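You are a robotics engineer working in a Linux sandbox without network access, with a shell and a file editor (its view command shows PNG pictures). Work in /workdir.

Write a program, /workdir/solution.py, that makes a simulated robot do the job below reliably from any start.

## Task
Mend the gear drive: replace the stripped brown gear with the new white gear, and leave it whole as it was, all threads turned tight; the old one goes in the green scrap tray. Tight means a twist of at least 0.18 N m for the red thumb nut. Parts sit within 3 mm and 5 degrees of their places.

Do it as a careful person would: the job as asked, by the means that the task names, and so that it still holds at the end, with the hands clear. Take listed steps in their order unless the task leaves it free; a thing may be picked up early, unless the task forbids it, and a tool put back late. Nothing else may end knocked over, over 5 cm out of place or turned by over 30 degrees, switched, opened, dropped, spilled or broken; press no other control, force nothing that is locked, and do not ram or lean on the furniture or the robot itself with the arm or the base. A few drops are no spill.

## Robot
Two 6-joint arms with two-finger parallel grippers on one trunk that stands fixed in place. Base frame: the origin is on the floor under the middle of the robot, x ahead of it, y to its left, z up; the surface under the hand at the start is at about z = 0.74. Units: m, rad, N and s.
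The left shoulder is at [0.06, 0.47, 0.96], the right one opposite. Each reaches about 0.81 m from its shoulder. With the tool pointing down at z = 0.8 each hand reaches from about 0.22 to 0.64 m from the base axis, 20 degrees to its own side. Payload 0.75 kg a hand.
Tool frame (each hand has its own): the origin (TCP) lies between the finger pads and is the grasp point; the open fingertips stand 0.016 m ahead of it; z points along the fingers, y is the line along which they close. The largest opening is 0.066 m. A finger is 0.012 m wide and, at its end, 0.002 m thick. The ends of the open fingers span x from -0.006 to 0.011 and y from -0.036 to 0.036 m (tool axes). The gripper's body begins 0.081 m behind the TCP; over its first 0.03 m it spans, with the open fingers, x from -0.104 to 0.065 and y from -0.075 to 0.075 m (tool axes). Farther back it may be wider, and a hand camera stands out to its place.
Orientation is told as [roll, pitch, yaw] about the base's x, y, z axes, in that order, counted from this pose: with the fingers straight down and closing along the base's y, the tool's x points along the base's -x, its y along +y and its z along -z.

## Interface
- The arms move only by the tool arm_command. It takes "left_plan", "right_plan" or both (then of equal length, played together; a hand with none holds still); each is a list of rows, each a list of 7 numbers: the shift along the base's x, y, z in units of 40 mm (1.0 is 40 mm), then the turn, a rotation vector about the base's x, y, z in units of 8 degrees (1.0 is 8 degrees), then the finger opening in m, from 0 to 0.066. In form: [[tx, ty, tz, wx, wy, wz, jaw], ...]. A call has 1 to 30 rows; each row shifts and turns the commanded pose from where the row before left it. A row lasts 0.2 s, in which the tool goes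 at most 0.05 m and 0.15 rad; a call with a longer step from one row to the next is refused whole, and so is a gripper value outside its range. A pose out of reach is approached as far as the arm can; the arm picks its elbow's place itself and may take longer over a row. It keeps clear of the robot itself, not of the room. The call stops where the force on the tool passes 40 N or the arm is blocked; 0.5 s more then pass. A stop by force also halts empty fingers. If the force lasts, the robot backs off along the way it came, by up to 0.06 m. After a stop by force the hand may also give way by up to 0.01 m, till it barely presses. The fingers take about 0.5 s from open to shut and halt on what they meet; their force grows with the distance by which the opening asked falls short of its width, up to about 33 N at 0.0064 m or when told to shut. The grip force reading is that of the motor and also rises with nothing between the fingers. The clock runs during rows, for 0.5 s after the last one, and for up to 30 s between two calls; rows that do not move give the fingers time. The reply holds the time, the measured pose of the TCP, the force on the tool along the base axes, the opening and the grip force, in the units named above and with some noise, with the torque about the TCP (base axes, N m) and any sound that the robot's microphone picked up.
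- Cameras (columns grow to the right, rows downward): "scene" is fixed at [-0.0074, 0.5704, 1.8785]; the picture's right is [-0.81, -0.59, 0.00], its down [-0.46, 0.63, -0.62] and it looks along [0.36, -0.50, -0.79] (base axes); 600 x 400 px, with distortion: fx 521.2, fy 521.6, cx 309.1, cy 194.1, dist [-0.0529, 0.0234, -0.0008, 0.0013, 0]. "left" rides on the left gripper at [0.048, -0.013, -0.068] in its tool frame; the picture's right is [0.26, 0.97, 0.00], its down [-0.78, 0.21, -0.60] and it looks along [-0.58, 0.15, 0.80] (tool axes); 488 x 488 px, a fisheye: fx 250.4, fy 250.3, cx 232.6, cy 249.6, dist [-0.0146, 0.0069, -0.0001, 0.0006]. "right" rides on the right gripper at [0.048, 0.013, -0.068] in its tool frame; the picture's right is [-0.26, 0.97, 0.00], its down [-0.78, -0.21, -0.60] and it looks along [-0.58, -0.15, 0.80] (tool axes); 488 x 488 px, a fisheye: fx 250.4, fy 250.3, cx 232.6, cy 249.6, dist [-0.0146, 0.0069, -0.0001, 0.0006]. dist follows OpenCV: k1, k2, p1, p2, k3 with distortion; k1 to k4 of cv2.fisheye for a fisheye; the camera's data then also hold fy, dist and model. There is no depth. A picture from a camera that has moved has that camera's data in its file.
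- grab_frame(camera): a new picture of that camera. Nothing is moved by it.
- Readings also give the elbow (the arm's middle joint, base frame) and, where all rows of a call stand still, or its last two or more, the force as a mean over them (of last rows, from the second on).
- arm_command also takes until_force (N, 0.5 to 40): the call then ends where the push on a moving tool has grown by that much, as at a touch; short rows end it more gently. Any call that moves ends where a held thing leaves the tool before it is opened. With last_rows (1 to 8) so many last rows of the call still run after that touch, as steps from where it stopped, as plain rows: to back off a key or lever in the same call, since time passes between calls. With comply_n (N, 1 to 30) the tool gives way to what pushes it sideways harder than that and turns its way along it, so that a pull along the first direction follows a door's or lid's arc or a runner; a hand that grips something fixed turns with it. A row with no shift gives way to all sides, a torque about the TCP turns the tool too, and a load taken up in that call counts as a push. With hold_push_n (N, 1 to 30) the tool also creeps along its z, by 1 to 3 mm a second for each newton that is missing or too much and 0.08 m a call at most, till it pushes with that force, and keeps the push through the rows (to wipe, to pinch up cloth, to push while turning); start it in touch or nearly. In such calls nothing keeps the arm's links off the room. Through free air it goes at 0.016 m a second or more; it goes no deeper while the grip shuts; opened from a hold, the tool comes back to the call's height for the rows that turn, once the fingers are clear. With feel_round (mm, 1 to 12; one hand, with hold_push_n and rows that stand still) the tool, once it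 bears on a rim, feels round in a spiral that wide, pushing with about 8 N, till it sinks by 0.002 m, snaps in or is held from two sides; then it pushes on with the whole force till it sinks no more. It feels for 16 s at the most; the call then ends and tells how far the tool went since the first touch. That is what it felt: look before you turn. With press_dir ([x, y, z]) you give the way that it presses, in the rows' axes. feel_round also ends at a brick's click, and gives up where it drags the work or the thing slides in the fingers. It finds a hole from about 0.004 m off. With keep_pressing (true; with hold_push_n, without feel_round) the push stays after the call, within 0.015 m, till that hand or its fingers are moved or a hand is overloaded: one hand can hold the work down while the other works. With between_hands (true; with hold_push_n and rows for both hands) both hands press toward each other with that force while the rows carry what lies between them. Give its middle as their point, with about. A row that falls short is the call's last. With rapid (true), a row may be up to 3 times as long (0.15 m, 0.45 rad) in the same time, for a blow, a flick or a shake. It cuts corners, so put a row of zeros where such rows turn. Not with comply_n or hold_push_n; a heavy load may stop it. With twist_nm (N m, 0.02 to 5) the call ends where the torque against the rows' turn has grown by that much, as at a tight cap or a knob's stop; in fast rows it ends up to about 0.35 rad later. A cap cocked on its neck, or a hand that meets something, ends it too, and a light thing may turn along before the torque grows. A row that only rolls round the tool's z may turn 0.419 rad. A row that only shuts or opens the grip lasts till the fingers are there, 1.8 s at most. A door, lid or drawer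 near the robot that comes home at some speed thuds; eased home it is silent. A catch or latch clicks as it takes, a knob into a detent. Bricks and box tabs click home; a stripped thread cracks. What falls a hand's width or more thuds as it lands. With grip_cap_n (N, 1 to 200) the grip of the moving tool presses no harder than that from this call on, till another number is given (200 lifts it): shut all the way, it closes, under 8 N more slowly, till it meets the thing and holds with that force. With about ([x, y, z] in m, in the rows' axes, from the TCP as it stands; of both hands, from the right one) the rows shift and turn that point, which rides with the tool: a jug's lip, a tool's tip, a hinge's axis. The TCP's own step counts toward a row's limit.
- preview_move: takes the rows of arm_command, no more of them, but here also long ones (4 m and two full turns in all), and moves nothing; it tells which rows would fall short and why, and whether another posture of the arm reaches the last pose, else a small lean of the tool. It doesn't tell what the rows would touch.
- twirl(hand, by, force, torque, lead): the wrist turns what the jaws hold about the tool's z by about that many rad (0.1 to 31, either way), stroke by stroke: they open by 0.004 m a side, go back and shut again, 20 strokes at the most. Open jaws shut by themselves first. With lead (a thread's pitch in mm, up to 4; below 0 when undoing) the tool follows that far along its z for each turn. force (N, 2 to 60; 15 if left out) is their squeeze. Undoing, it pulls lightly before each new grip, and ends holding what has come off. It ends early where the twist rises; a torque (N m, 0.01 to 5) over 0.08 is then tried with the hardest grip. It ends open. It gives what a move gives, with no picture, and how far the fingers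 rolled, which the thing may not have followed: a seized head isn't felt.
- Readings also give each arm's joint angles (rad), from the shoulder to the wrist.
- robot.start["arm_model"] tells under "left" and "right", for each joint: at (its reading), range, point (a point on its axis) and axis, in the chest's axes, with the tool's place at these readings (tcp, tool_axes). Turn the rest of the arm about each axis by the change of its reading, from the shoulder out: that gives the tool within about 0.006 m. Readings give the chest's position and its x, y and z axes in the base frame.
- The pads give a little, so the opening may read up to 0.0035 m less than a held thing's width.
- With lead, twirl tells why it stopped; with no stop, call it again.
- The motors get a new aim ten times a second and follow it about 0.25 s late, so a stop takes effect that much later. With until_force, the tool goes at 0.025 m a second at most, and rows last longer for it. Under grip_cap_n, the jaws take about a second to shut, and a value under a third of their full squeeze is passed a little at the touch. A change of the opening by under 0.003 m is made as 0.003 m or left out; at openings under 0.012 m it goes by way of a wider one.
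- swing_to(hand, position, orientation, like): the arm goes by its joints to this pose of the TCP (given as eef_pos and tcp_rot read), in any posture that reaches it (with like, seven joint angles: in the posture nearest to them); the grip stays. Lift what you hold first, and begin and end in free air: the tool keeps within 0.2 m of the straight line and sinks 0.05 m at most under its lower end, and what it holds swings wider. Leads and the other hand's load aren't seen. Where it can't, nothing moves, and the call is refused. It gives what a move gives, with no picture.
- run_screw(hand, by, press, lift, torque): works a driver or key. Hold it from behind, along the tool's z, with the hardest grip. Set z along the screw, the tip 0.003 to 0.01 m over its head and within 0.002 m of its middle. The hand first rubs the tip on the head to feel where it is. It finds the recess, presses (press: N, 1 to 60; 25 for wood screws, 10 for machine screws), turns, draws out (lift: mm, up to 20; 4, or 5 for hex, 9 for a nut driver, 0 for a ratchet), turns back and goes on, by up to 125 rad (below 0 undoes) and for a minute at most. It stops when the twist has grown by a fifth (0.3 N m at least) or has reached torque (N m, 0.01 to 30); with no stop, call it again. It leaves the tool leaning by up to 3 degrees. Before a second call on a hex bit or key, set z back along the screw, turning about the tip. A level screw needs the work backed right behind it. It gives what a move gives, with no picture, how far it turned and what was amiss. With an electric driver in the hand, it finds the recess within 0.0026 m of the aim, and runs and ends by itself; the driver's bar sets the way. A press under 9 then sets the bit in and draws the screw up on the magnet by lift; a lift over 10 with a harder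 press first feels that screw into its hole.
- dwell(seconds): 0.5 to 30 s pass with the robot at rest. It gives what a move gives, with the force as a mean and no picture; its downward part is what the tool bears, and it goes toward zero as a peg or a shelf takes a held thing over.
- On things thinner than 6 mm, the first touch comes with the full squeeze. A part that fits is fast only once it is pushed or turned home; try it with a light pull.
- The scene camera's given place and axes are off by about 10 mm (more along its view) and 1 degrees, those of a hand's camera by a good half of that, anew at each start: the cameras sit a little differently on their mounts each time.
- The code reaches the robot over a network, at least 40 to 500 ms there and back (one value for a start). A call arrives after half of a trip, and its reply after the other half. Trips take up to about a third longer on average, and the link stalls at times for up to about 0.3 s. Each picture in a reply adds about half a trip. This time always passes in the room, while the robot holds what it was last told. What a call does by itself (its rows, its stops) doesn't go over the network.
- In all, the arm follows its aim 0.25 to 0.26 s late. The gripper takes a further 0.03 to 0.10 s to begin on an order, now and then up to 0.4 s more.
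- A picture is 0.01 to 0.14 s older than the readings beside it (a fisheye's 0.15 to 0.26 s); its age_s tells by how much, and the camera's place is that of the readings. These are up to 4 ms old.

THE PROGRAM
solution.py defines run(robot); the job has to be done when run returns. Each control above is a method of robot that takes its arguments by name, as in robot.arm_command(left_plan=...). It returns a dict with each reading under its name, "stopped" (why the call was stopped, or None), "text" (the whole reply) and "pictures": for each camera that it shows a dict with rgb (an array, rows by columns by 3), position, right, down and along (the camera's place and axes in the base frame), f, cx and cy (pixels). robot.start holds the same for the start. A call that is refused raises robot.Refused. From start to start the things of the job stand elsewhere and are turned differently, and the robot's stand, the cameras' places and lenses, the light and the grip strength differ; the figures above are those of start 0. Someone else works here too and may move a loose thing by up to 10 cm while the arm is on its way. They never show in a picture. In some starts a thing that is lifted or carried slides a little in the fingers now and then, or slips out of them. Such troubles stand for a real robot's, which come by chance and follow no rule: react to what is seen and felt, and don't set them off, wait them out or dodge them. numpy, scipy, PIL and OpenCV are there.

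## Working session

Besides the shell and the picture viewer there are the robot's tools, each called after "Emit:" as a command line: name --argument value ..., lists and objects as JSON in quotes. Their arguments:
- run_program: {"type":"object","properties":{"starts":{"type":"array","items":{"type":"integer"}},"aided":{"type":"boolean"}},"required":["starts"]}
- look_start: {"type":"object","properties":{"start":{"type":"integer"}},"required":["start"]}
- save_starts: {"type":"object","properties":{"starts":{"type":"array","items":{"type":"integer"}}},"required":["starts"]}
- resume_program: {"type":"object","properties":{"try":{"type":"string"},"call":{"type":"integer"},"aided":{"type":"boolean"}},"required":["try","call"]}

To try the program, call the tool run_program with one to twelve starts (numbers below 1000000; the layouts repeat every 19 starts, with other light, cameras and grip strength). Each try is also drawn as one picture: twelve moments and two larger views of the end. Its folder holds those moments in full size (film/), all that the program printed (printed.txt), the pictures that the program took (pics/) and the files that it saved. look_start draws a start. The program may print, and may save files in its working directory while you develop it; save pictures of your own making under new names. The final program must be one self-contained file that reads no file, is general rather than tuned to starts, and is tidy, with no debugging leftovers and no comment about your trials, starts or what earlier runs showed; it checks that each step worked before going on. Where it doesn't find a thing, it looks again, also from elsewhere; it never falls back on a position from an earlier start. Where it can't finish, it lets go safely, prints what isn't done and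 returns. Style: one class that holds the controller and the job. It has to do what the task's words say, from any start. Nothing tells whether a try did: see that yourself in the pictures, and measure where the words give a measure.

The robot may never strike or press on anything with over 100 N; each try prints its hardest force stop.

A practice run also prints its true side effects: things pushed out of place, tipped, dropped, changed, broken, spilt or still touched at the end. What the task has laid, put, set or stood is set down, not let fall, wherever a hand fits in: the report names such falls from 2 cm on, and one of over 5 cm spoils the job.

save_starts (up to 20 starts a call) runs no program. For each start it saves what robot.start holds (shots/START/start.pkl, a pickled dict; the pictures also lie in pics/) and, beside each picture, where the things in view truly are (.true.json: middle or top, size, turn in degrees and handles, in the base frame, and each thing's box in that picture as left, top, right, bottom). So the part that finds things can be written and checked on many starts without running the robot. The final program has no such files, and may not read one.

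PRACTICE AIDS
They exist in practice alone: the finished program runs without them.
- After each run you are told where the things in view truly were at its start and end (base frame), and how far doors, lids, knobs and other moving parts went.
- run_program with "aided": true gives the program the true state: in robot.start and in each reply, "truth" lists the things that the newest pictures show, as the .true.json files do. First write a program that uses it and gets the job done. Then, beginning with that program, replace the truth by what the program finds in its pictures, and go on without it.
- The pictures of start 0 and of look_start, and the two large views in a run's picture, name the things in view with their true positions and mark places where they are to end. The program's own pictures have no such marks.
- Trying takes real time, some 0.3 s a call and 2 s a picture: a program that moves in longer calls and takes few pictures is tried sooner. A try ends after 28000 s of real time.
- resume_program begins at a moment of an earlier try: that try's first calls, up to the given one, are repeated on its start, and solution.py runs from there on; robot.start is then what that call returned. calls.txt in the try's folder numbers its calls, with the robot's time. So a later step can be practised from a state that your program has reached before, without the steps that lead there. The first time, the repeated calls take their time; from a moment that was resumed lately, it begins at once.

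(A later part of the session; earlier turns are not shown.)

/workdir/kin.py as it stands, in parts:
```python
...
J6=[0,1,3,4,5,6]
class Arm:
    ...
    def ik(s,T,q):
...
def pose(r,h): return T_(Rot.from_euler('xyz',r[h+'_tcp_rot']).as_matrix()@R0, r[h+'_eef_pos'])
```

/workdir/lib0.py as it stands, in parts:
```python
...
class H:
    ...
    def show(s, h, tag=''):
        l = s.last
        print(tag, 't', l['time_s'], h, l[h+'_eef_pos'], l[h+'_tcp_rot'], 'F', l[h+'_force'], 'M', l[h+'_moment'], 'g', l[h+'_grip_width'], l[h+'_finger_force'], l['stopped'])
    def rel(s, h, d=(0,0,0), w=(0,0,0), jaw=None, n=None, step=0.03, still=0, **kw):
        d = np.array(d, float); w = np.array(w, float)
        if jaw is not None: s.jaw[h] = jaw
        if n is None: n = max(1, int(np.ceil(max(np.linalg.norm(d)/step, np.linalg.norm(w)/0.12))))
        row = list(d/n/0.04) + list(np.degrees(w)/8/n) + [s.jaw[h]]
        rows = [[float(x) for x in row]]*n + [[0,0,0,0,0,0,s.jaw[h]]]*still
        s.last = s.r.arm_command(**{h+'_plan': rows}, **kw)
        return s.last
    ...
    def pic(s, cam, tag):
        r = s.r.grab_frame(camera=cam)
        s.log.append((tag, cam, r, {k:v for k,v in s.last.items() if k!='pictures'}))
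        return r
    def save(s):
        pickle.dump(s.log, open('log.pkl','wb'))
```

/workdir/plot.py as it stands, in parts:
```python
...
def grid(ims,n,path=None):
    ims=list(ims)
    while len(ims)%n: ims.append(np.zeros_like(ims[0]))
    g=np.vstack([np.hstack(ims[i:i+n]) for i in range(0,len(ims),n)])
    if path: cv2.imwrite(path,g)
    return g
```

View /workdir/v/a.png

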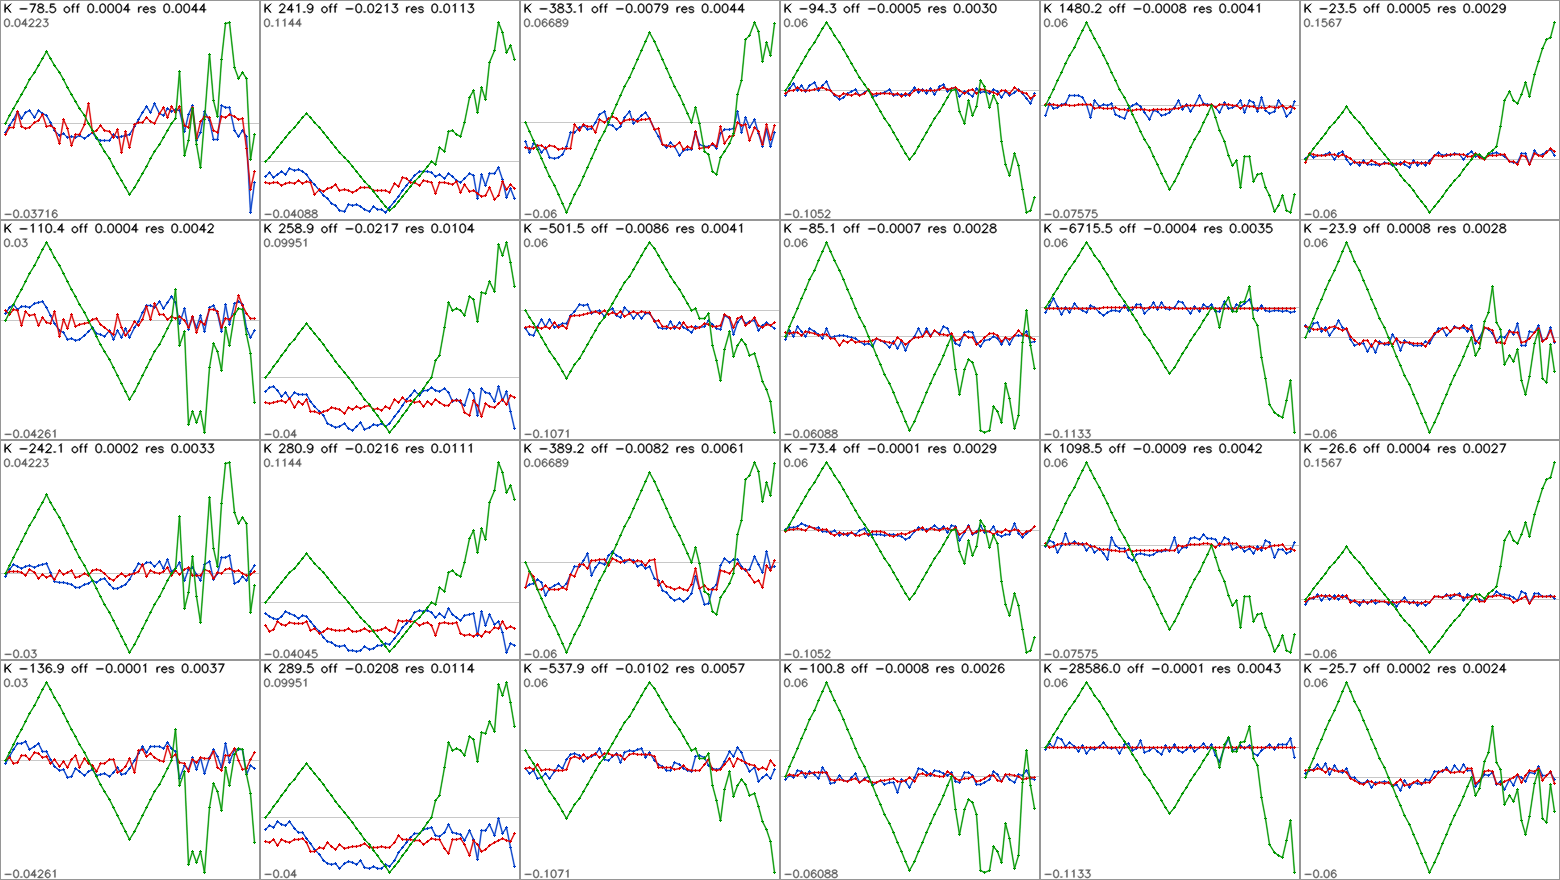

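```bash
cd /workdir; cat > an3.py <<'EOF'
import pickle,sys,numpy as np
from kin import *
np.set_printoptions(precision=1,suppress=True,linewidth=170)
st,log=pickle.load(open(f'runs/003_start1/log.pkl','rb'))
h='left'
arm=Arm(st,h)
L=[l for l in log if l[0]==h]
qc=np.array([l[2] for l in L]); qr=np.array([np.array(l[3][h+'_joint angles'])[J6] for l in L])
q=np.array([arm.ik(pose(l[3],h),x)[0] for l,x in zip(L,qr)])
for i in list(range(0,34))+list(range(41,52)):
    print(i,(qc[i]-qc[i-1])*1e3,(q[i]-q[i-1])*1e3,(qc[i]-q[i])*1e3, L[i][3][h+'_force'])
EOF
python3 an3.py
```

```text
0 [ 31.3 -66.7 107.1  20.2 113.3  21.7] [ 29.6 -93.6 105.8  20.3 106.6  17.9] [ -1.3  -9.  -15.8  -1.8  -2.    2.4] [-7.0, 8.4, -0.2]
1 [ 3.  4. -6.  6.  6.  6.] [ 0.1  0.7 -1.6  3.7 -0.1  4.2] [  1.7  -5.7 -20.1   0.5   4.    4.2] [-6.1, 7.9, -0.3]
2 [ 3.  4. -6.  6.  6.  6.] [ 0.4  5.7 -8.2  7.3  9.7  5.7] [  4.3  -7.4 -18.   -0.8   0.3   4.5] [-8.5, 9.8, -0.8]
3 [ 3.  4. -6.  6.  6.  6.] [ 0.7 -0.9  1.1  1.3 -3.2  2.4] [  6.6  -2.6 -25.1   3.9   9.5   8. ] [-3.1, 3.7, 0.8]
4 [ 3.  4. -6.  6.  6.  6.] [ 3.2  6.5 -6.9  6.9  8.2  9.6] [  6.4  -5.1 -24.2   3.    7.4   4.4] [-8.3, 11.0, -0.9]
5 [ 3.  4. -6.  6.  6.  6.] [ 2.2  4.9 -9.4  9.5 12.1  2.2] [  7.2  -6.  -20.8  -0.6   1.3   8.3] [-8.2, 10.9, -0.1]
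6 [ 3.  4. -6.  6.  6.  6.] [ 5.9  0.9 -2.2  2.2  2.2 12.5] [  4.3  -2.8 -24.6   3.3   5.1   1.8] [-7.9, 10.2, 0.0]
7 [ 3.  4. -6.  6.  6.  6.] [  1.8   8.9 -12.2   8.    9.5   0.2] [  5.5  -7.8 -18.4   1.3   1.6   7.5] [-8.0, 11.4, -0.9]
8 [ 3.  4. -6.  6.  6.  6.] [  1.8   7.  -10.7   8.7  10.9  10.2] [  6.6 -10.8 -13.7  -1.4  -3.3   3.3] [-8.2, 11.5, -1.0]
9 [ 3.  4. -6.  6.  6.  6.] [ 6.1  3.9 -3.2 -0.9  0.6  6.2] [  3.6 -10.7 -16.4   5.5   2.1   3.1] [-7.9, 10.8, -1.3]
10 [ 3.  4. -6.  6.  6.  6.] [  3.1   8.8 -14.6   9.9  12.9   3.5] [  3.5 -15.5  -7.9   1.6  -4.8   5.6] [-8.5, 11.7, 0.3]
11 [-3. -4.  6. -6. -6. -6.] [  0.   -0.6   2.1   0.4 -10.1  -0.1] [  0.5 -18.9  -4.   -4.8  -0.7  -0.4] [2.1, -3.2, 1.9]
12 [-3. -4.  6. -6. -6. -6.] [-0.2  0.6  4.6 -6.9 -4.7 -6.2] [ -2.4 -23.5  -2.5  -3.9  -2.   -0.2] [5.6, -7.0, 1.2]
13 [-3. -4.  6. -6. -6. -6.] [ -1.7  -0.1   7.7 -10.5  -9.   -3. ] [ -3.7 -27.4  -4.2   0.6   1.   -3.2] [3.3, -5.4, -0.3]
14 [-3. -4.  6. -6. -6. -6.] [ -3.1   0.3  11.8  -2.9 -10.2  -5. ] [ -3.6 -31.7 -10.   -2.4   5.2  -4.2] [8.9, -11.4, -1.2]
15 [-3. -4.  6. -6. -6. -6.] [ 0.  -1.6  2.1 -5.  -1.1 -7.9] [ -6.6 -34.1  -6.1  -3.4   0.3  -2.3] [4.5, -6.8, -2.8]
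16 [-3. -4.  6. -6. -6. -6.] [-3.6 -3.9  5.  -8.6 -5.2 -1.7] [ -6.  -34.2  -5.1  -0.8  -0.5  -6.6] [8.2, -10.0, -1.8]
17 [-3. -4.  6. -6. -6. -6.] [-6.1 -4.3  4.6 -8.5 -6.5 -9.1] [ -2.9 -34.   -3.7   1.6  -0.   -3.6] [10.5, -12.1, -0.9]
18 [-3. -4.  6. -6. -6. -6.] [-1.9 -0.4  1.1 -0.3 -0.6 -5.9] [ -4.  -37.5   1.2  -4.1  -5.4  -3.7] [5.9, -8.3, -2.2]
19 [-3. -4.  6. -6. -6. -6.] [ -1.3  -7.7  15.   -9.  -14.3  -7.1] [ -5.7 -33.8  -7.8  -1.1   2.9  -2.5] [9.9, -11.6, -1.0]
20 [-3. -4.  6. -6. -6. -6.] [-4.7 -5.2  6.9 -7.3 -7.5 -4.8] [ -4.  -32.6  -8.7   0.2   4.4  -3.7] [10.0, -12.3, -1.7]
21 [-3. -4.  6. -6. -6. -6.] [-3.6 -3.4  2.7 -0.1  0.7 -3.6] [ -3.4 -33.1  -5.4  -5.7  -2.4  -6.2] [8.1, -10.5, -2.0]
22 [-3. -4.  6. -6. -6. -6.] [-0.5 -2.4  3.1 -8.  -7.3 -7.4] [ -5.9 -34.8  -2.4  -3.6  -1.   -4.8] [8.8, -11.9, -1.6]
23 [-3. -4.  6. -6. -6. -6.] [ -3.4  -7.2  14.6  -7.1 -13.4  -2.4] [ -5.5 -31.6 -11.   -2.6   6.4  -8.4] [7.4, -8.8, -1.9]
24 [-3. -4.  6. -6. -6. -6.] [ -3.6   1.   -2.7  -3.1   4.5 -11.9] [ -4.8 -36.6  -2.3  -5.5  -4.1  -2.5] [3.3, -4.5, -1.9]
25 [-3. -4.  6. -6. -6. -6.] [-1.9 -3.1  3.5 -7.7 -7.2 -1.7] [ -6.  -37.5   0.2  -3.7  -2.9  -6.8] [9.6, -10.8, -1.2]
26 [-3. -4.  6. -6. -6. -6.] [-4.4 -5.6  7.  -5.6 -9.2 -9.7] [ -4.5 -35.8  -0.8  -4.1   0.3  -3.2] [10.3, -11.3, -1.6]
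27 [-3. -4.  6. -6. -6. -6.] [-4.9 -2.7  4.5 -0.1 -1.9 -4.8] [ -2.7 -37.1   0.8 -10.   -3.8  -4.4] [8.9, -11.6, -1.2]
28 [-3. -4.  6. -6. -6. -6.] [ -0.5  -3.7   5.1 -14.1  -3.6  -5.3] [ -5.2 -37.5   1.6  -1.9  -6.2  -5. ] [9.2, -11.6, -1.7]
29 [-3. -4.  6. -6. -6. -6.] [ -3.2  -6.9  14.1  -4.7 -14.7  -9.3] [ -5.  -34.6  -6.5  -3.2   2.5  -1.7] [9.4, -11.1, -1.2]
30 [-3. -4.  6. -6. -6. -6.] [-5.  -2.3  1.7 -2.2 -0.4 -5.3] [ -3.  -36.3  -2.2  -7.   -3.1  -2.5] [9.4, -9.7, -1.3]
31 [ 3.  4. -6.  6.  6.  6.] [-0.1 -0.9  1.2 -0.  -0.4 -0.1] [  0.1 -31.4  -9.4  -1.    3.3   3.6] [6.6, -8.7, -2.9]
32 [ 3.  4. -6.  6.  6.  6.] [ 0.4 -1.6 -3.1  0.2 12.   5.9] [  2.7 -25.9 -12.3   4.8  -2.8   3.8] [-3.8, 5.7, -3.3]
33 [ 3.  4. -6.  6.  6.  6.] [ 0.3  0.5 -4.2  6.8  7.5  6. ] [  5.4 -22.4 -14.1   4.   -4.3   3.7] [-4.0, 6.1, -1.7]
41 [ 11.8  12.7   1.1 -21.4  -2.  -11.5] [ 12.9  18.3 -11.9 -16.    8.   -1.4] [  3.5 -13.1  -5.7  -3.3  -7.3  -5.9] [-8.7, 10.7, -0.6]
42 [-21.3   3.9  -8.5 -15.4 -15.6   4. ] [-11.    4.6  -9.7 -14.9 -10.3   1. ] [ -6.9 -13.8  -4.5  -3.9 -12.6  -2.9] [-9.9, 10.6, -0.4]
43 [ 5.4 19.8 -0.2 15.6 21.  17.3] [ 0.3 16.8  2.   9.6  7.9 12.6] [ -1.8 -10.8  -6.7   2.1   0.5   1.8] [-4.5, 4.8, 1.8]
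44 [-35.5  18.4   5.1   6.4   5.6   5.7] [-33.6  12.6  11.6   5.8  -2.5   6.5] [ -3.6  -4.9 -13.2   2.7   8.5   1. ] [0.3, -1.6, 3.2]
45 [  4.8  -5.4 -28.5  -1.6 -12.1  16.2] [  0.2   0.7 -25.9   0.7  -0.8  14.5] [  1.  -11.  -15.8   0.3  -2.8   2.7] [-8.5, 9.4, -0.2]
46 [ -4.3   1.3 -12.7  -7.7  -0.2 -22.3] [  0.1   1.6 -11.5  -2.4  -2.3 -15.1] [ -3.5 -11.4 -17.   -4.9  -0.7  -4.5] [-10.2, 10.1, -0.3]
47 [  4.5  -1.6 -17.8 -36.    7.7  -4.5] [ -0.   -0.7 -18.4 -35.5   5.   -6.2] [  1.  -12.2 -16.5  -5.4   2.   -2.7] [-8.7, 9.1, -1.4]
48 [ -8.   -3.5  27.2  -0.7   1.3 -22.3] [ -2.    1.2  20.8  -1.9   4.1 -17.3] [ -5.  -17.  -10.   -4.2  -0.7  -7.7] [-3.1, 3.3, 0.1]
49 [24.7 13.8 16.   0.7 13.7  5.6] [18.6  6.2  6.7 -1.7 11.3 -0.5] [ 1.2 -9.4 -0.7 -1.8  1.8 -1.6] [1.6, -1.4, 3.5]
50 [  9.2  -2.3 -22.1  15.4 -29.   -3.6] [  6.2   4.4 -17.3  10.5 -22.3   0.4] [  4.1 -16.1  -5.5   3.1  -4.9  -5.6] [-4.4, 6.1, -0.8]
51 [ -3.1 -15.6   9.2  -3.   -6.6   7.8] [-0.4 -0.9  1.5 -0.9 -4.1  1. ] [  1.5 -30.9   2.2   1.   -7.4   1.2] [4.3, -5.5, -1.4]
```

```bash
cd /workdir; python3 -c "
import cv2,numpy as np
from plot import *
ims=[cv2.imread(f'shots/{s}/pics/000_{c}.png')[20:340] for s in range(1,11) for c in ('right','left')]
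grid(ims,4,'v/a.png')
"
```

```text
(no output)
```

View /workdir/v/a.png

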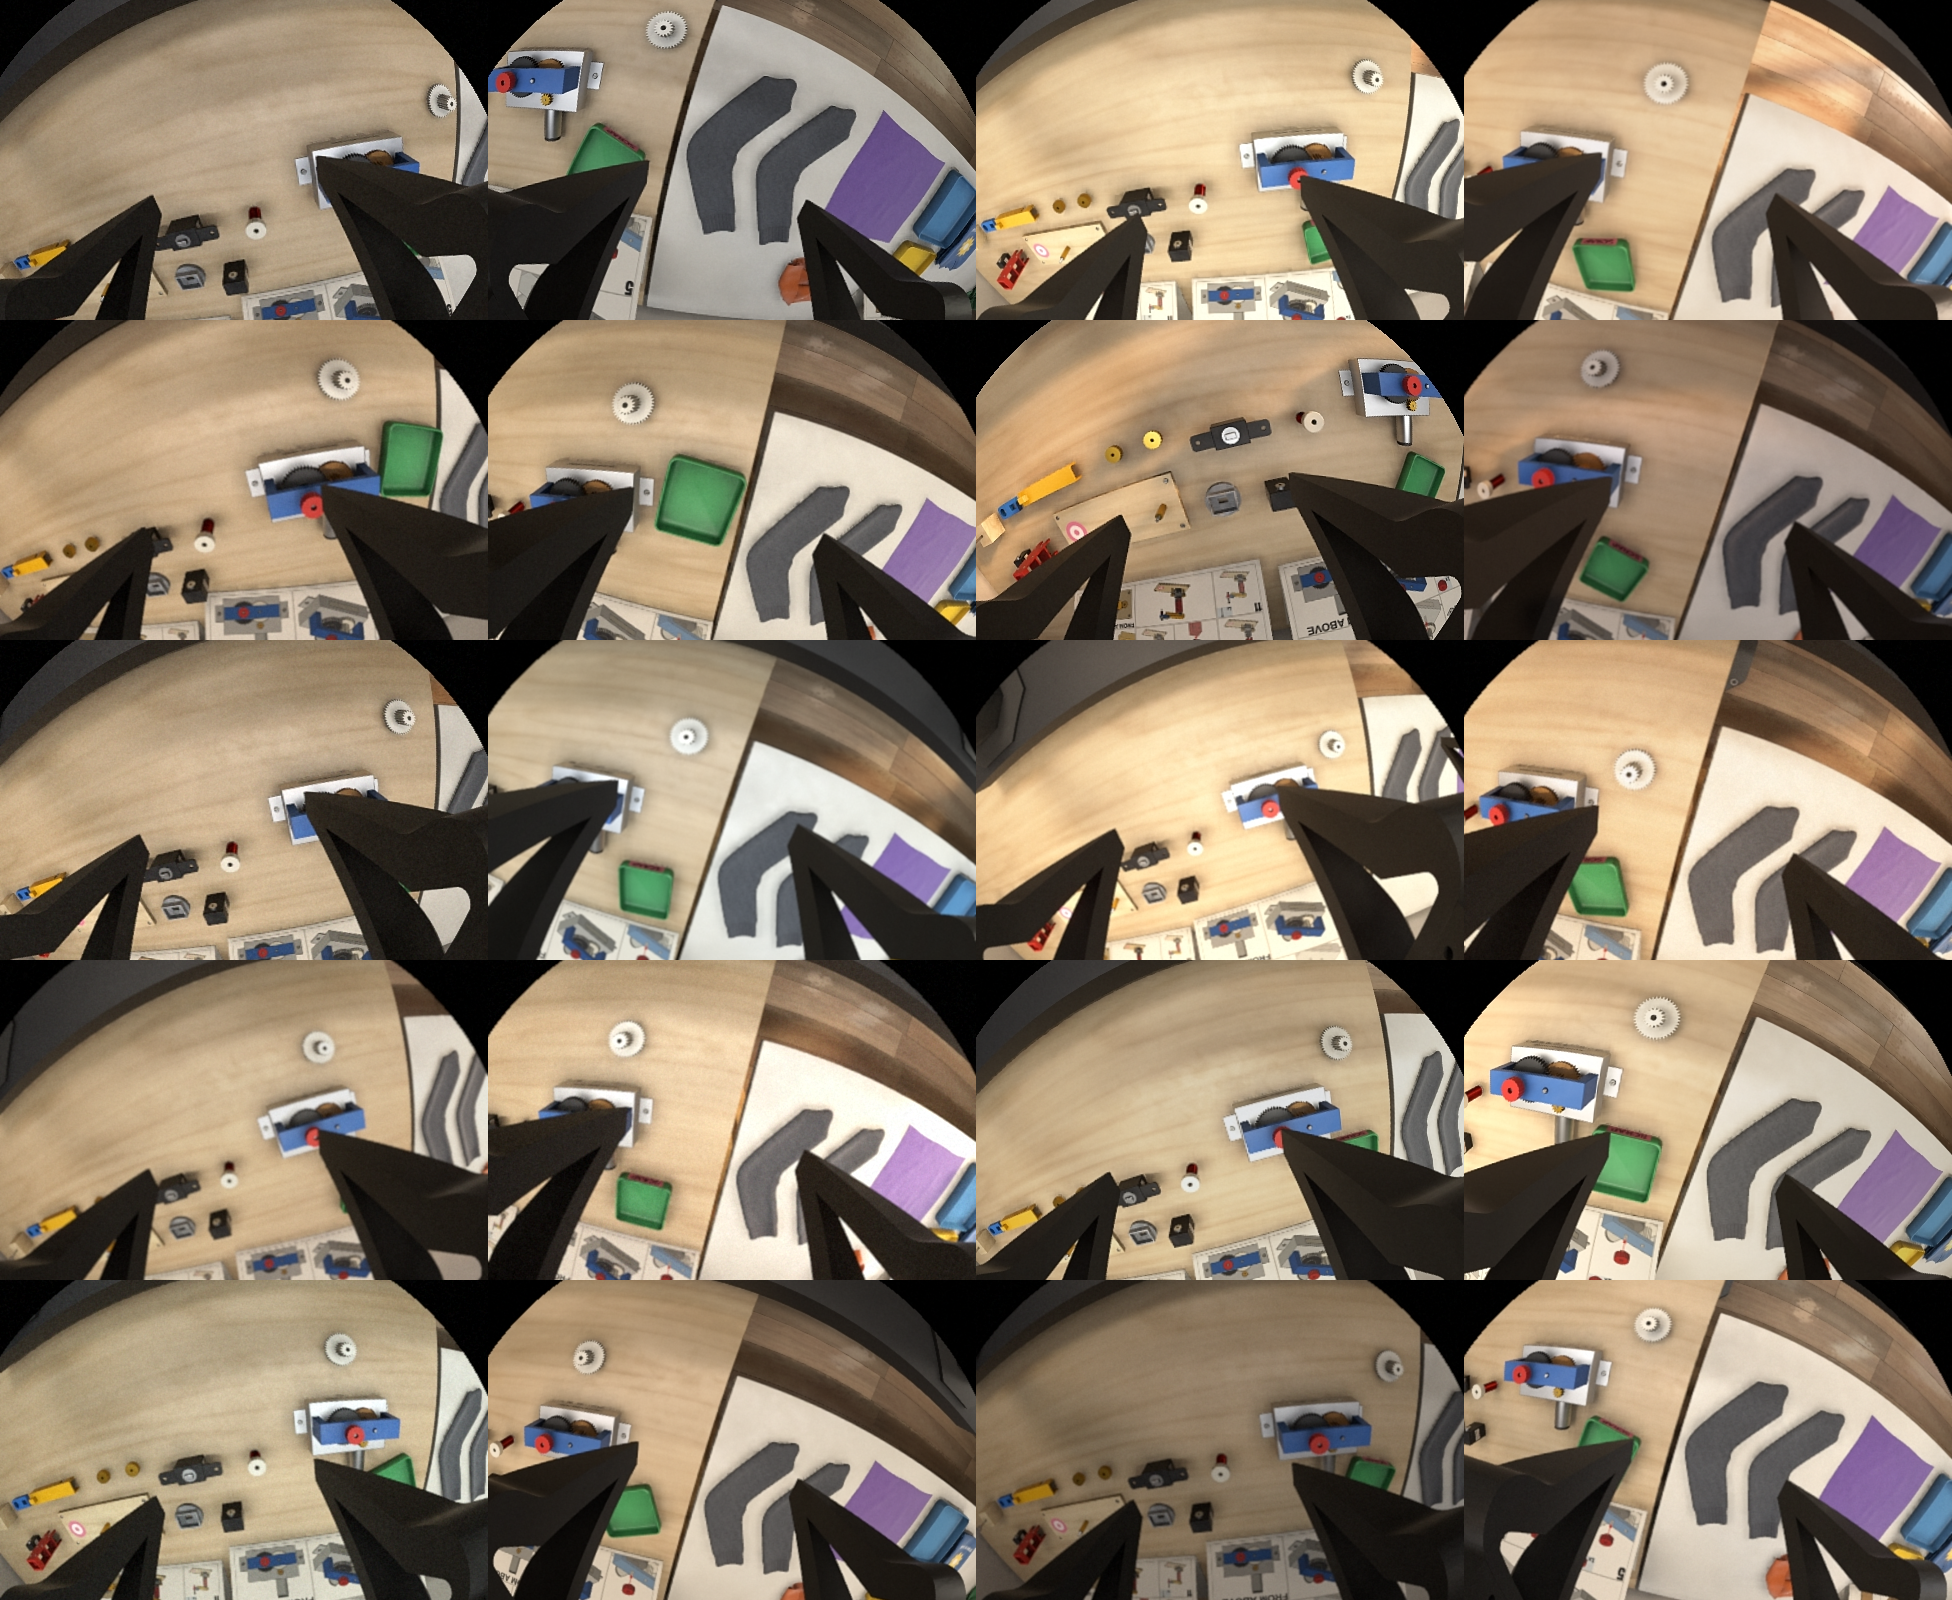

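```bash
cd /workdir; cat > exp3.py <<'EOF'
import pickle
def run(robot):
    h=H(robot)
    tr={t['name']:t for t in robot.start['truth']}
    b=np.array(tr['blue bridge']['centre'])
    for hand,sg in (('right',-1),('left',1)):
        other='left' if hand=='right' else 'right'
        h.last=robot.swing_to(hand=other,position=[0.30,-sg*0.36,1.0],orientation=[0,0,0])
        h.last=robot.swing_to(hand=hand,position=[0.33,b[1]-0.02 if sg>0 else b[1]-0.15,0.86],orientation=[0,0,0])
        for j in (0.066,0.05,0.035,0.02,0.0):
            h.rel(hand,jaw=j,still=3); h.pic(hand,'jaw')
        h.rel(hand,(0,0,0.04),jaw=0.066,still=3)
        p=[b[0]-0.02,b[1]+sg*0.03,0.89]
        for y in (-1.2,-0.6,0,0.6,1.2):
            h.last=robot.swing_to(hand=hand,position=p,orientation=[0,0,y]); h.rel(hand,still=1); h.pic(hand,'roll')
        for y,pit,dz in ((-sg*0.9,-0.4,-0.02),(-sg*0.3,-0.5,-0.03),(-sg*1.4,-0.3,0.03)):
            h.last=robot.swing_to(hand=hand,position=[b[0],b[1],0.89+dz],orientation=[0,pit,y]); h.rel(hand,still=1); h.pic(hand,'lean'); h.show(hand)
    h.save()
EOF
cat lib0.py exp3.py > solution.py
```

```text
(no output)
```

Emit:
run_program --starts '[1,8]' --aided true

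```text
start 1: the program ran to its end; ended at 67 s after 74 calls; force stops 0; side effects: none; picture: runs/004_start1/film.png
truly, at the start (base frame, m): new white gear middle [0.347, 0.169, 0.756], turned -142.0 degrees; black output gear middle [0.424, -0.009, 0.787], turned -90.0 degrees; blue bridge middle [0.424, 0.01, 0.791], turned -90.0 degrees; red thumb nut middle [0.424, -0.009, 0.821], turned -90.0 degrees; stripped brown gear middle [0.424, 0.029, 0.786], turned -90.0 degrees; scrap tray top [0.556, 0.12, 0.744], turned -115.0 degrees; red magnet coil middle [0.469, -0.145, 0.766], turned 90.0 degrees; base servo middle [0.469, -0.25, 0.763], turned -90.0 degrees; dark grey sock middle [0.502, 0.306, 0.744], its own corners (two of the hem, then the upper outer ends) [[0.363, 0.35, 0.745], [0.491, 0.24, 0.745], [0.654, 0.305, 0.746], [0.63, 0.356, 0.747]], the middle of its top edge [0.474, 0.312, 0.741], 100% lying open; green scrap tray middle [0.556, 0.12, 0.752], turned -115.0 degrees; shoulder servo middle [0.569, -0.2, 0.766], turned -90.0 degrees; dark grey sock middle [0.502, 0.416, 0.744], its own corners (two of the hem, then the upper outer ends) [[0.363, 0.46, 0.745], [0.491, 0.35, 0.745], [0.654, 0.415, 0.746], [0.63, 0.466, 0.747]], the middle of its top edge [0.474, 0.422, 0.741], 100% lying open; brass thumb nut middle [0.449, -0.355, 0.748], turned 90.0 degrees; grey turntable middle [0.569, -0.285, 0.75], turned -90.0 degrees; brass thumb nut middle [0.449, -0.42, 0.748], turned 90.0 degrees; gear drive leaflet middle [0.738, 0.0, 0.873], turned -90.0 degrees
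truly, at the end (base frame, m): new white gear middle [0.347, 0.169, 0.756], turned -142.0 degrees; black output gear middle [0.424, -0.009, 0.787], turned -90.0 degrees; blue bridge middle [0.424, 0.01, 0.791], turned -90.0 degrees; red thumb nut middle [0.424, -0.009, 0.821], turned -90.0 degrees; stripped brown gear middle [0.424, 0.029, 0.786], turned -90.0 degrees; scrap tray top [0.556, 0.12, 0.744], turned -115.0 degrees; red magnet coil middle [0.469, -0.145, 0.766], turned 90.0 degrees; green scrap tray middle [0.556, 0.12, 0.752], turned -115.0 degrees; brass thumb nut middle [0.449, -0.355, 0.748], turned 90.0 degrees; shoulder servo middle [0.569, -0.2, 0.766], turned -90.0 degrees; brass thumb nut middle [0.449, -0.42, 0.748], turned 90.0 degrees; base servo middle [0.469, -0.25, 0.763], turned -90.0 degrees; gear drive leaflet middle [0.738, 0.0, 0.873], turned -90.0 degrees; dark grey sock middle [0.502, 0.306, 0.744], its own corners (two of the hem, then the upper outer ends) [[0.363, 0.35, 0.745], [0.491, 0.24, 0.745], [0.654, 0.305, 0.746], [0.63, 0.356, 0.747]], the middle of its top edge [0.474, 0.312, 0.741], 100% lying open; yellow link middle [0.449, -0.566, 0.758], turned -90.0 degrees; grey turntable middle [0.569, -0.285, 0.75], turned -90.0 degrees
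 t 26.9 right [0.4227, 0.0045, 0.846] [-0.004, -0.358, 0.906] F [10.4, 12.3, -3.0] M [-0.11, 0.05, 0.12] g 0.066 0.1 None
 t 29.4 right [0.4228, 0.0067, 0.851] [-0.011, -0.48, 0.306] F [-2.2, -4.4, 2.3] M [0.13, 0.01, 0.07] g 0.066 0.1 None
 t 32.4 right [0.42, 0.0077, 0.9074] [0.014, -0.274, 1.396] F [-11.5, -11.2, -1.9] M [0.03, -0.12, -0.1] g 0.066 0.0 None
 t 61.8 left [0.4222, 0.0154, 0.847] [-0.004, -0.358, -0.89] F [9.4, -11.5, -2.9] M [0.07, 0.14, 0.11] g 0.066 0.0 None
 t 64.3 left [0.4242, 0.0133, 0.8523] [0.007, -0.483, -0.302] F [0.7, 0.6, 2.1] M [-0.08, 0.05, -0.07] g 0.066 0.1 None
 t 67.3 left [0.4185, 0.012, 0.9081] [-0.016, -0.274, -1.394] F [-10.1, 11.1, -0.6] M [0.0, -0.09, 0.08] g 0.066 0.0 None

start 8: the program ran to its end; ended at 81 s after 74 calls; force stops 0; side effects: none; picture: runs/004_start8/film.png
truly, at the start (base frame, m): new white gear middle [0.334, 0.119, 0.756], turned -82.0 degrees; black output gear middle [0.424, -0.009, 0.787], turned -90.0 degrees; blue bridge middle [0.424, 0.01, 0.791], turned -90.0 degrees; red thumb nut middle [0.424, -0.009, 0.821], turned -90.0 degrees; stripped brown gear middle [0.424, 0.029, 0.786], turned -90.0 degrees; scrap tray top [0.536, 0.122, 0.744], turned -90.0 degrees; green scrap tray middle [0.536, 0.122, 0.752], turned -90.0 degrees; red magnet coil middle [0.469, -0.145, 0.766], turned 90.0 degrees; dark grey sock middle [0.502, 0.305, 0.744], its own corners (two of the hem, then the upper outer ends) [[0.363, 0.35, 0.745], [0.491, 0.24, 0.745], [0.654, 0.304, 0.746], [0.63, 0.356, 0.747]], the middle of its top edge [0.474, 0.312, 0.741], 100% lying open; base servo middle [0.469, -0.25, 0.763], turned -90.0 degrees; dark grey sock middle [0.502, 0.415, 0.744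], its own corners (two of the hem, then the upper outer ends) [[0.363, 0.46, 0.745], [0.491, 0.35, 0.745], [0.654, 0.414, 0.746], [0.63, 0.466, 0.747]], the middle of its top edge [0.474, 0.422, 0.741], 100% lying open; shoulder servo middle [0.569, -0.2, 0.766], turned -90.0 degrees; grey turntable middle [0.569, -0.285, 0.75], turned -90.0 degrees; gear drive leaflet middle [0.741, -0.001, 0.873], turned -88.0 degrees
truly, at the end (base frame, m): new white gear middle [0.334, 0.119, 0.756], turned -82.0 degrees; black output gear middle [0.424, -0.009, 0.787], turned -90.0 degrees; blue bridge middle [0.424, 0.01, 0.791], turned -90.0 degrees; red thumb nut middle [0.424, -0.009, 0.821], turned -90.0 degrees; stripped brown gear middle [0.424, 0.029, 0.786], turned -90.0 degrees; scrap tray top [0.536, 0.122, 0.744], turned -90.0 degrees; red magnet coil middle [0.469, -0.145, 0.766], turned 90.0 degrees; green scrap tray middle [0.536, 0.122, 0.752], turned -90.0 degrees; brass thumb nut middle [0.449, -0.355, 0.748], turned 90.0 degrees; shoulder servo middle [0.569, -0.2, 0.766], turned -90.0 degrees; brass thumb nut middle [0.449, -0.42, 0.748], turned 90.0 degrees; base servo middle [0.469, -0.25, 0.763], turned -90.0 degrees; gear drive leaflet middle [0.741, -0.001, 0.873], turned -88.0 degrees; dark grey sock middle [0.502, 0.305, 0.744], its own corners (two of the hem, then the upper outer ends) [[0.363, 0.35, 0.745], [0.491, 0.24, 0.745], [0.654, 0.304, 0.746], [0.63, 0.356, 0.747]], the middle of its top edge [0.474, 0.312, 0.741], 100% lying open; yellow link middle [0.449, -0.566, 0.758], turned -90.0 degrees; grey turntable middle [0.569, -0.285, 0.75], turned -90.0 degrees
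 t 32.6 right [0.4234, 0.0036, 0.8464] [-0.005, -0.353, 0.899] F [10.1, 12.1, -3.3] M [-0.12, 0.12, 0.08] g 0.0659 0.0 None
 t 35.7 right [0.4253, 0.0057, 0.8524] [-0.01, -0.489, 0.3] F [2.0, 0.6, 3.1] M [-0.05, 0.09, -0.02] g 0.0659 0.0 None
 t 39.2 right [0.4191, 0.0083, 0.9073] [0.009, -0.272, 1.4] F [-6.7, -7.3, -0.5] M [-0.1, -0.01, -0.08] g 0.0659 0.1 None
 t 73.9 left [0.4231, 0.0152, 0.8473] [0.001, -0.358, -0.895] F [10.0, -11.3, -3.1] M [0.09, 0.15, 0.04] g 0.0655 0.0 None
 t 77.0 left [0.4245, 0.0137, 0.8528] [0.011, -0.485, -0.3] F [1.6, -1.3, 2.9] M [0.09, 0.07, 0.01] g 0.0655 0.2 None
 t 80.5 left [0.4191, 0.0126, 0.9077] [-0.014, -0.272, -1.394] F [-10.9, 10.9, -0.8] M [0.0, -0.08, 0.11] g 0.0655 0.0 None
```

```bash
cd /workdir; cat > ld.py <<'EOF'
import pickle, numpy as np, cv2
def load(run):
    return [(tag,cam,r['pictures'][cam],last) for tag,cam,r,last in pickle.load(open(f'runs/{run}/log.pkl','rb'))]
def bgr(p,g=1.0):
    im=p['rgb'][...,::-1].copy()
    if g!=1: im=(255*(im/255.)**g).astype(np.uint8)
    return im
def zoom(im,x0,y0,x1,y1,f,step=20):
    c=cv2.resize(im[y0:y1,x0:x1],None,fx=f,fy=f,interpolation=cv2.INTER_CUBIC)
    if step:
        for x in range((x0+step-1)//step*step,x1,step):
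            X=int((x-x0+.5)*f); cv2.line(c,(X,0),(X,6),(0,255,255)); cv2.putText(c,str(x),(X-10,16),0,0.35,(0,255,255),1,cv2.LINE_AA)
        for y in range((y0+step-1)//step*step,y1,step):
            Y=int((y-y0+.5)*f); cv2.line(c,(0,Y),(6,Y),(0,255,255)); cv2.putText(c,str(y),(8,Y+4),0,0.35,(0,255,255),1,cv2.LINE_AA)
    return c
EOF
python3 -c "
from ld import *; from plot import *
L=load('004_start1')
print([l[3]['right_grip_width'] for l in L[:5]])
grid([zoom(bgr(L[i][2],0.5),60,130,440,460,2.1) for i in (0,2,3,4)],2,'v/a.png')
"
```

```text
[0.066, 0.0499, 0.035, 0.0201, 0.0]
```

View /workdir/v/a.png

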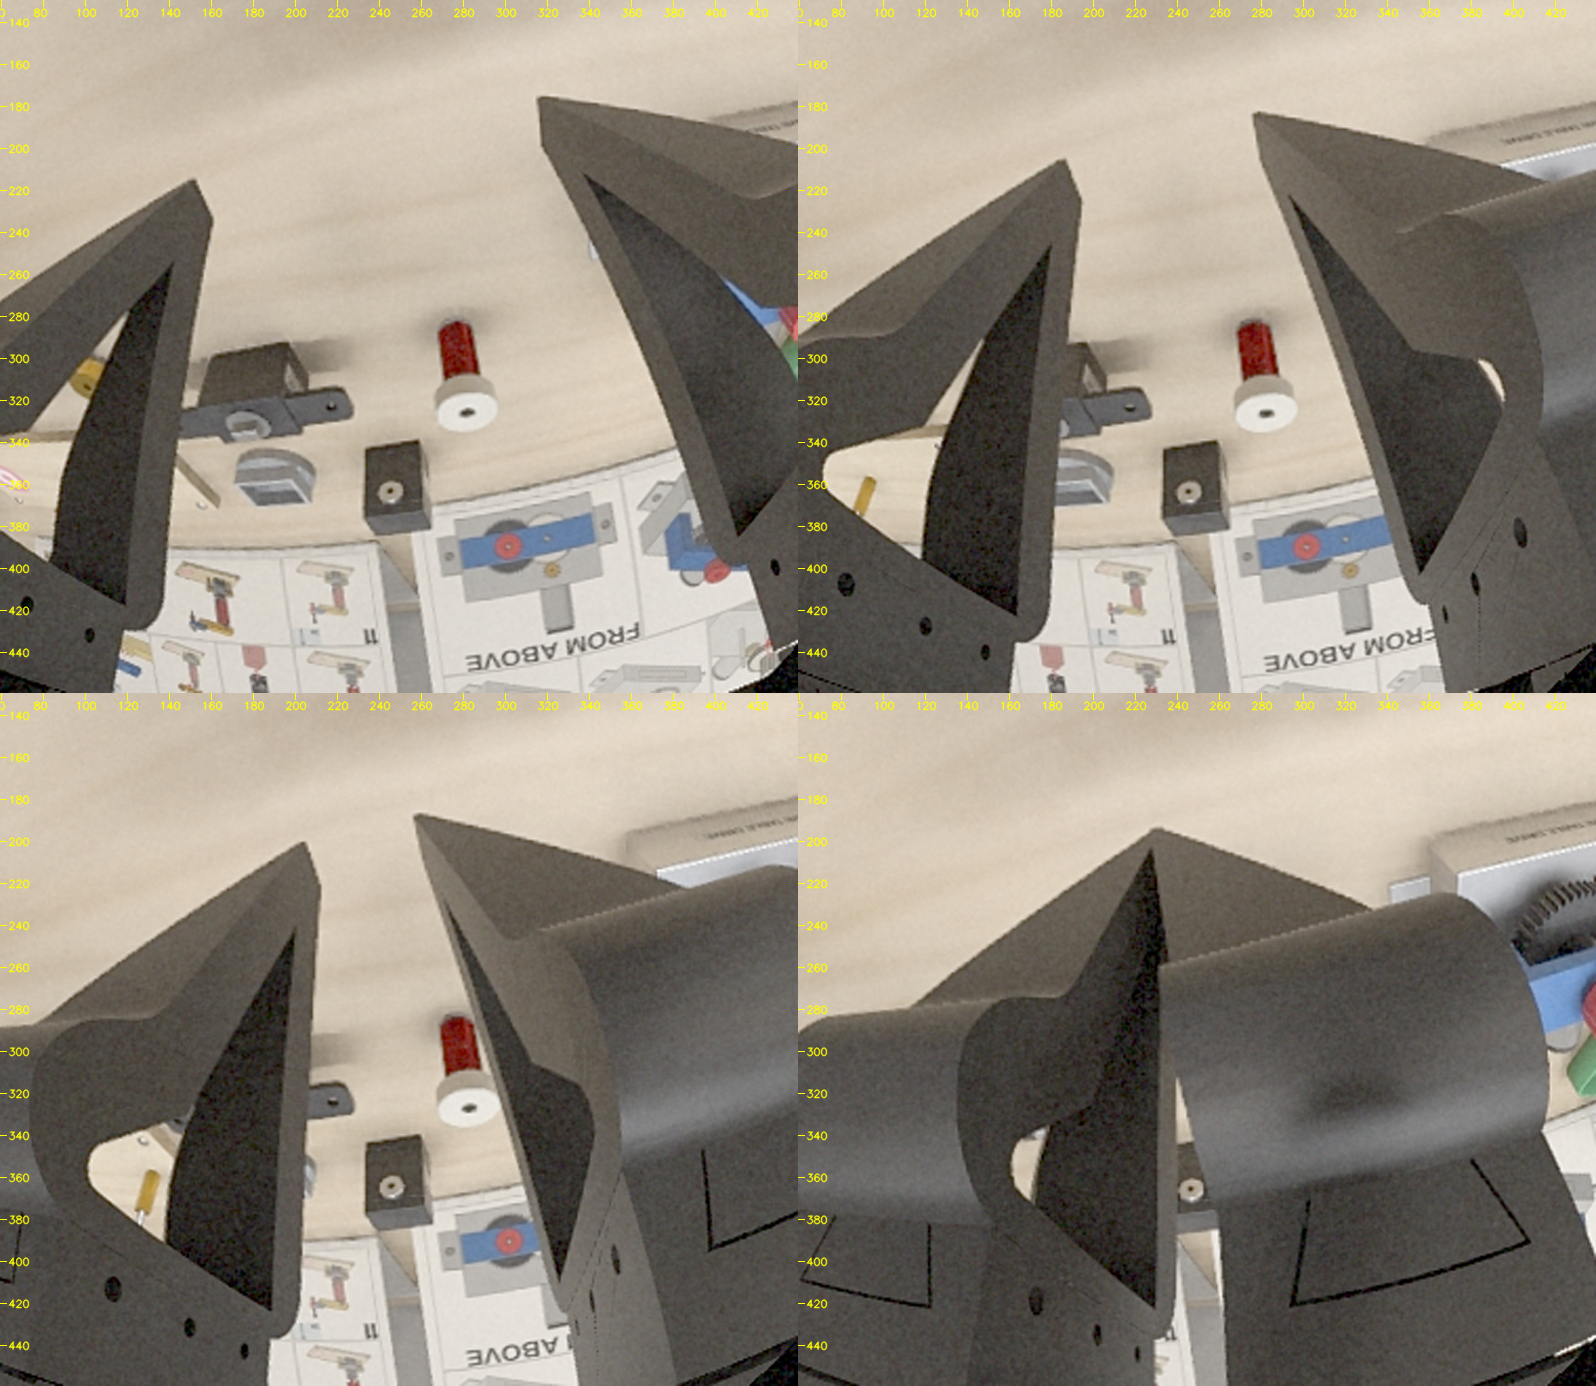

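```bash
cd /workdir; python3 -c "
from ld import *; from plot import *
L=load('004_start1')
grid([zoom(bgr(L[i][2],0.8),90,20,410,300,2.5) for i in (7,11,22,23)],2,'v/a.png')
"
```

```text
(no output)
```

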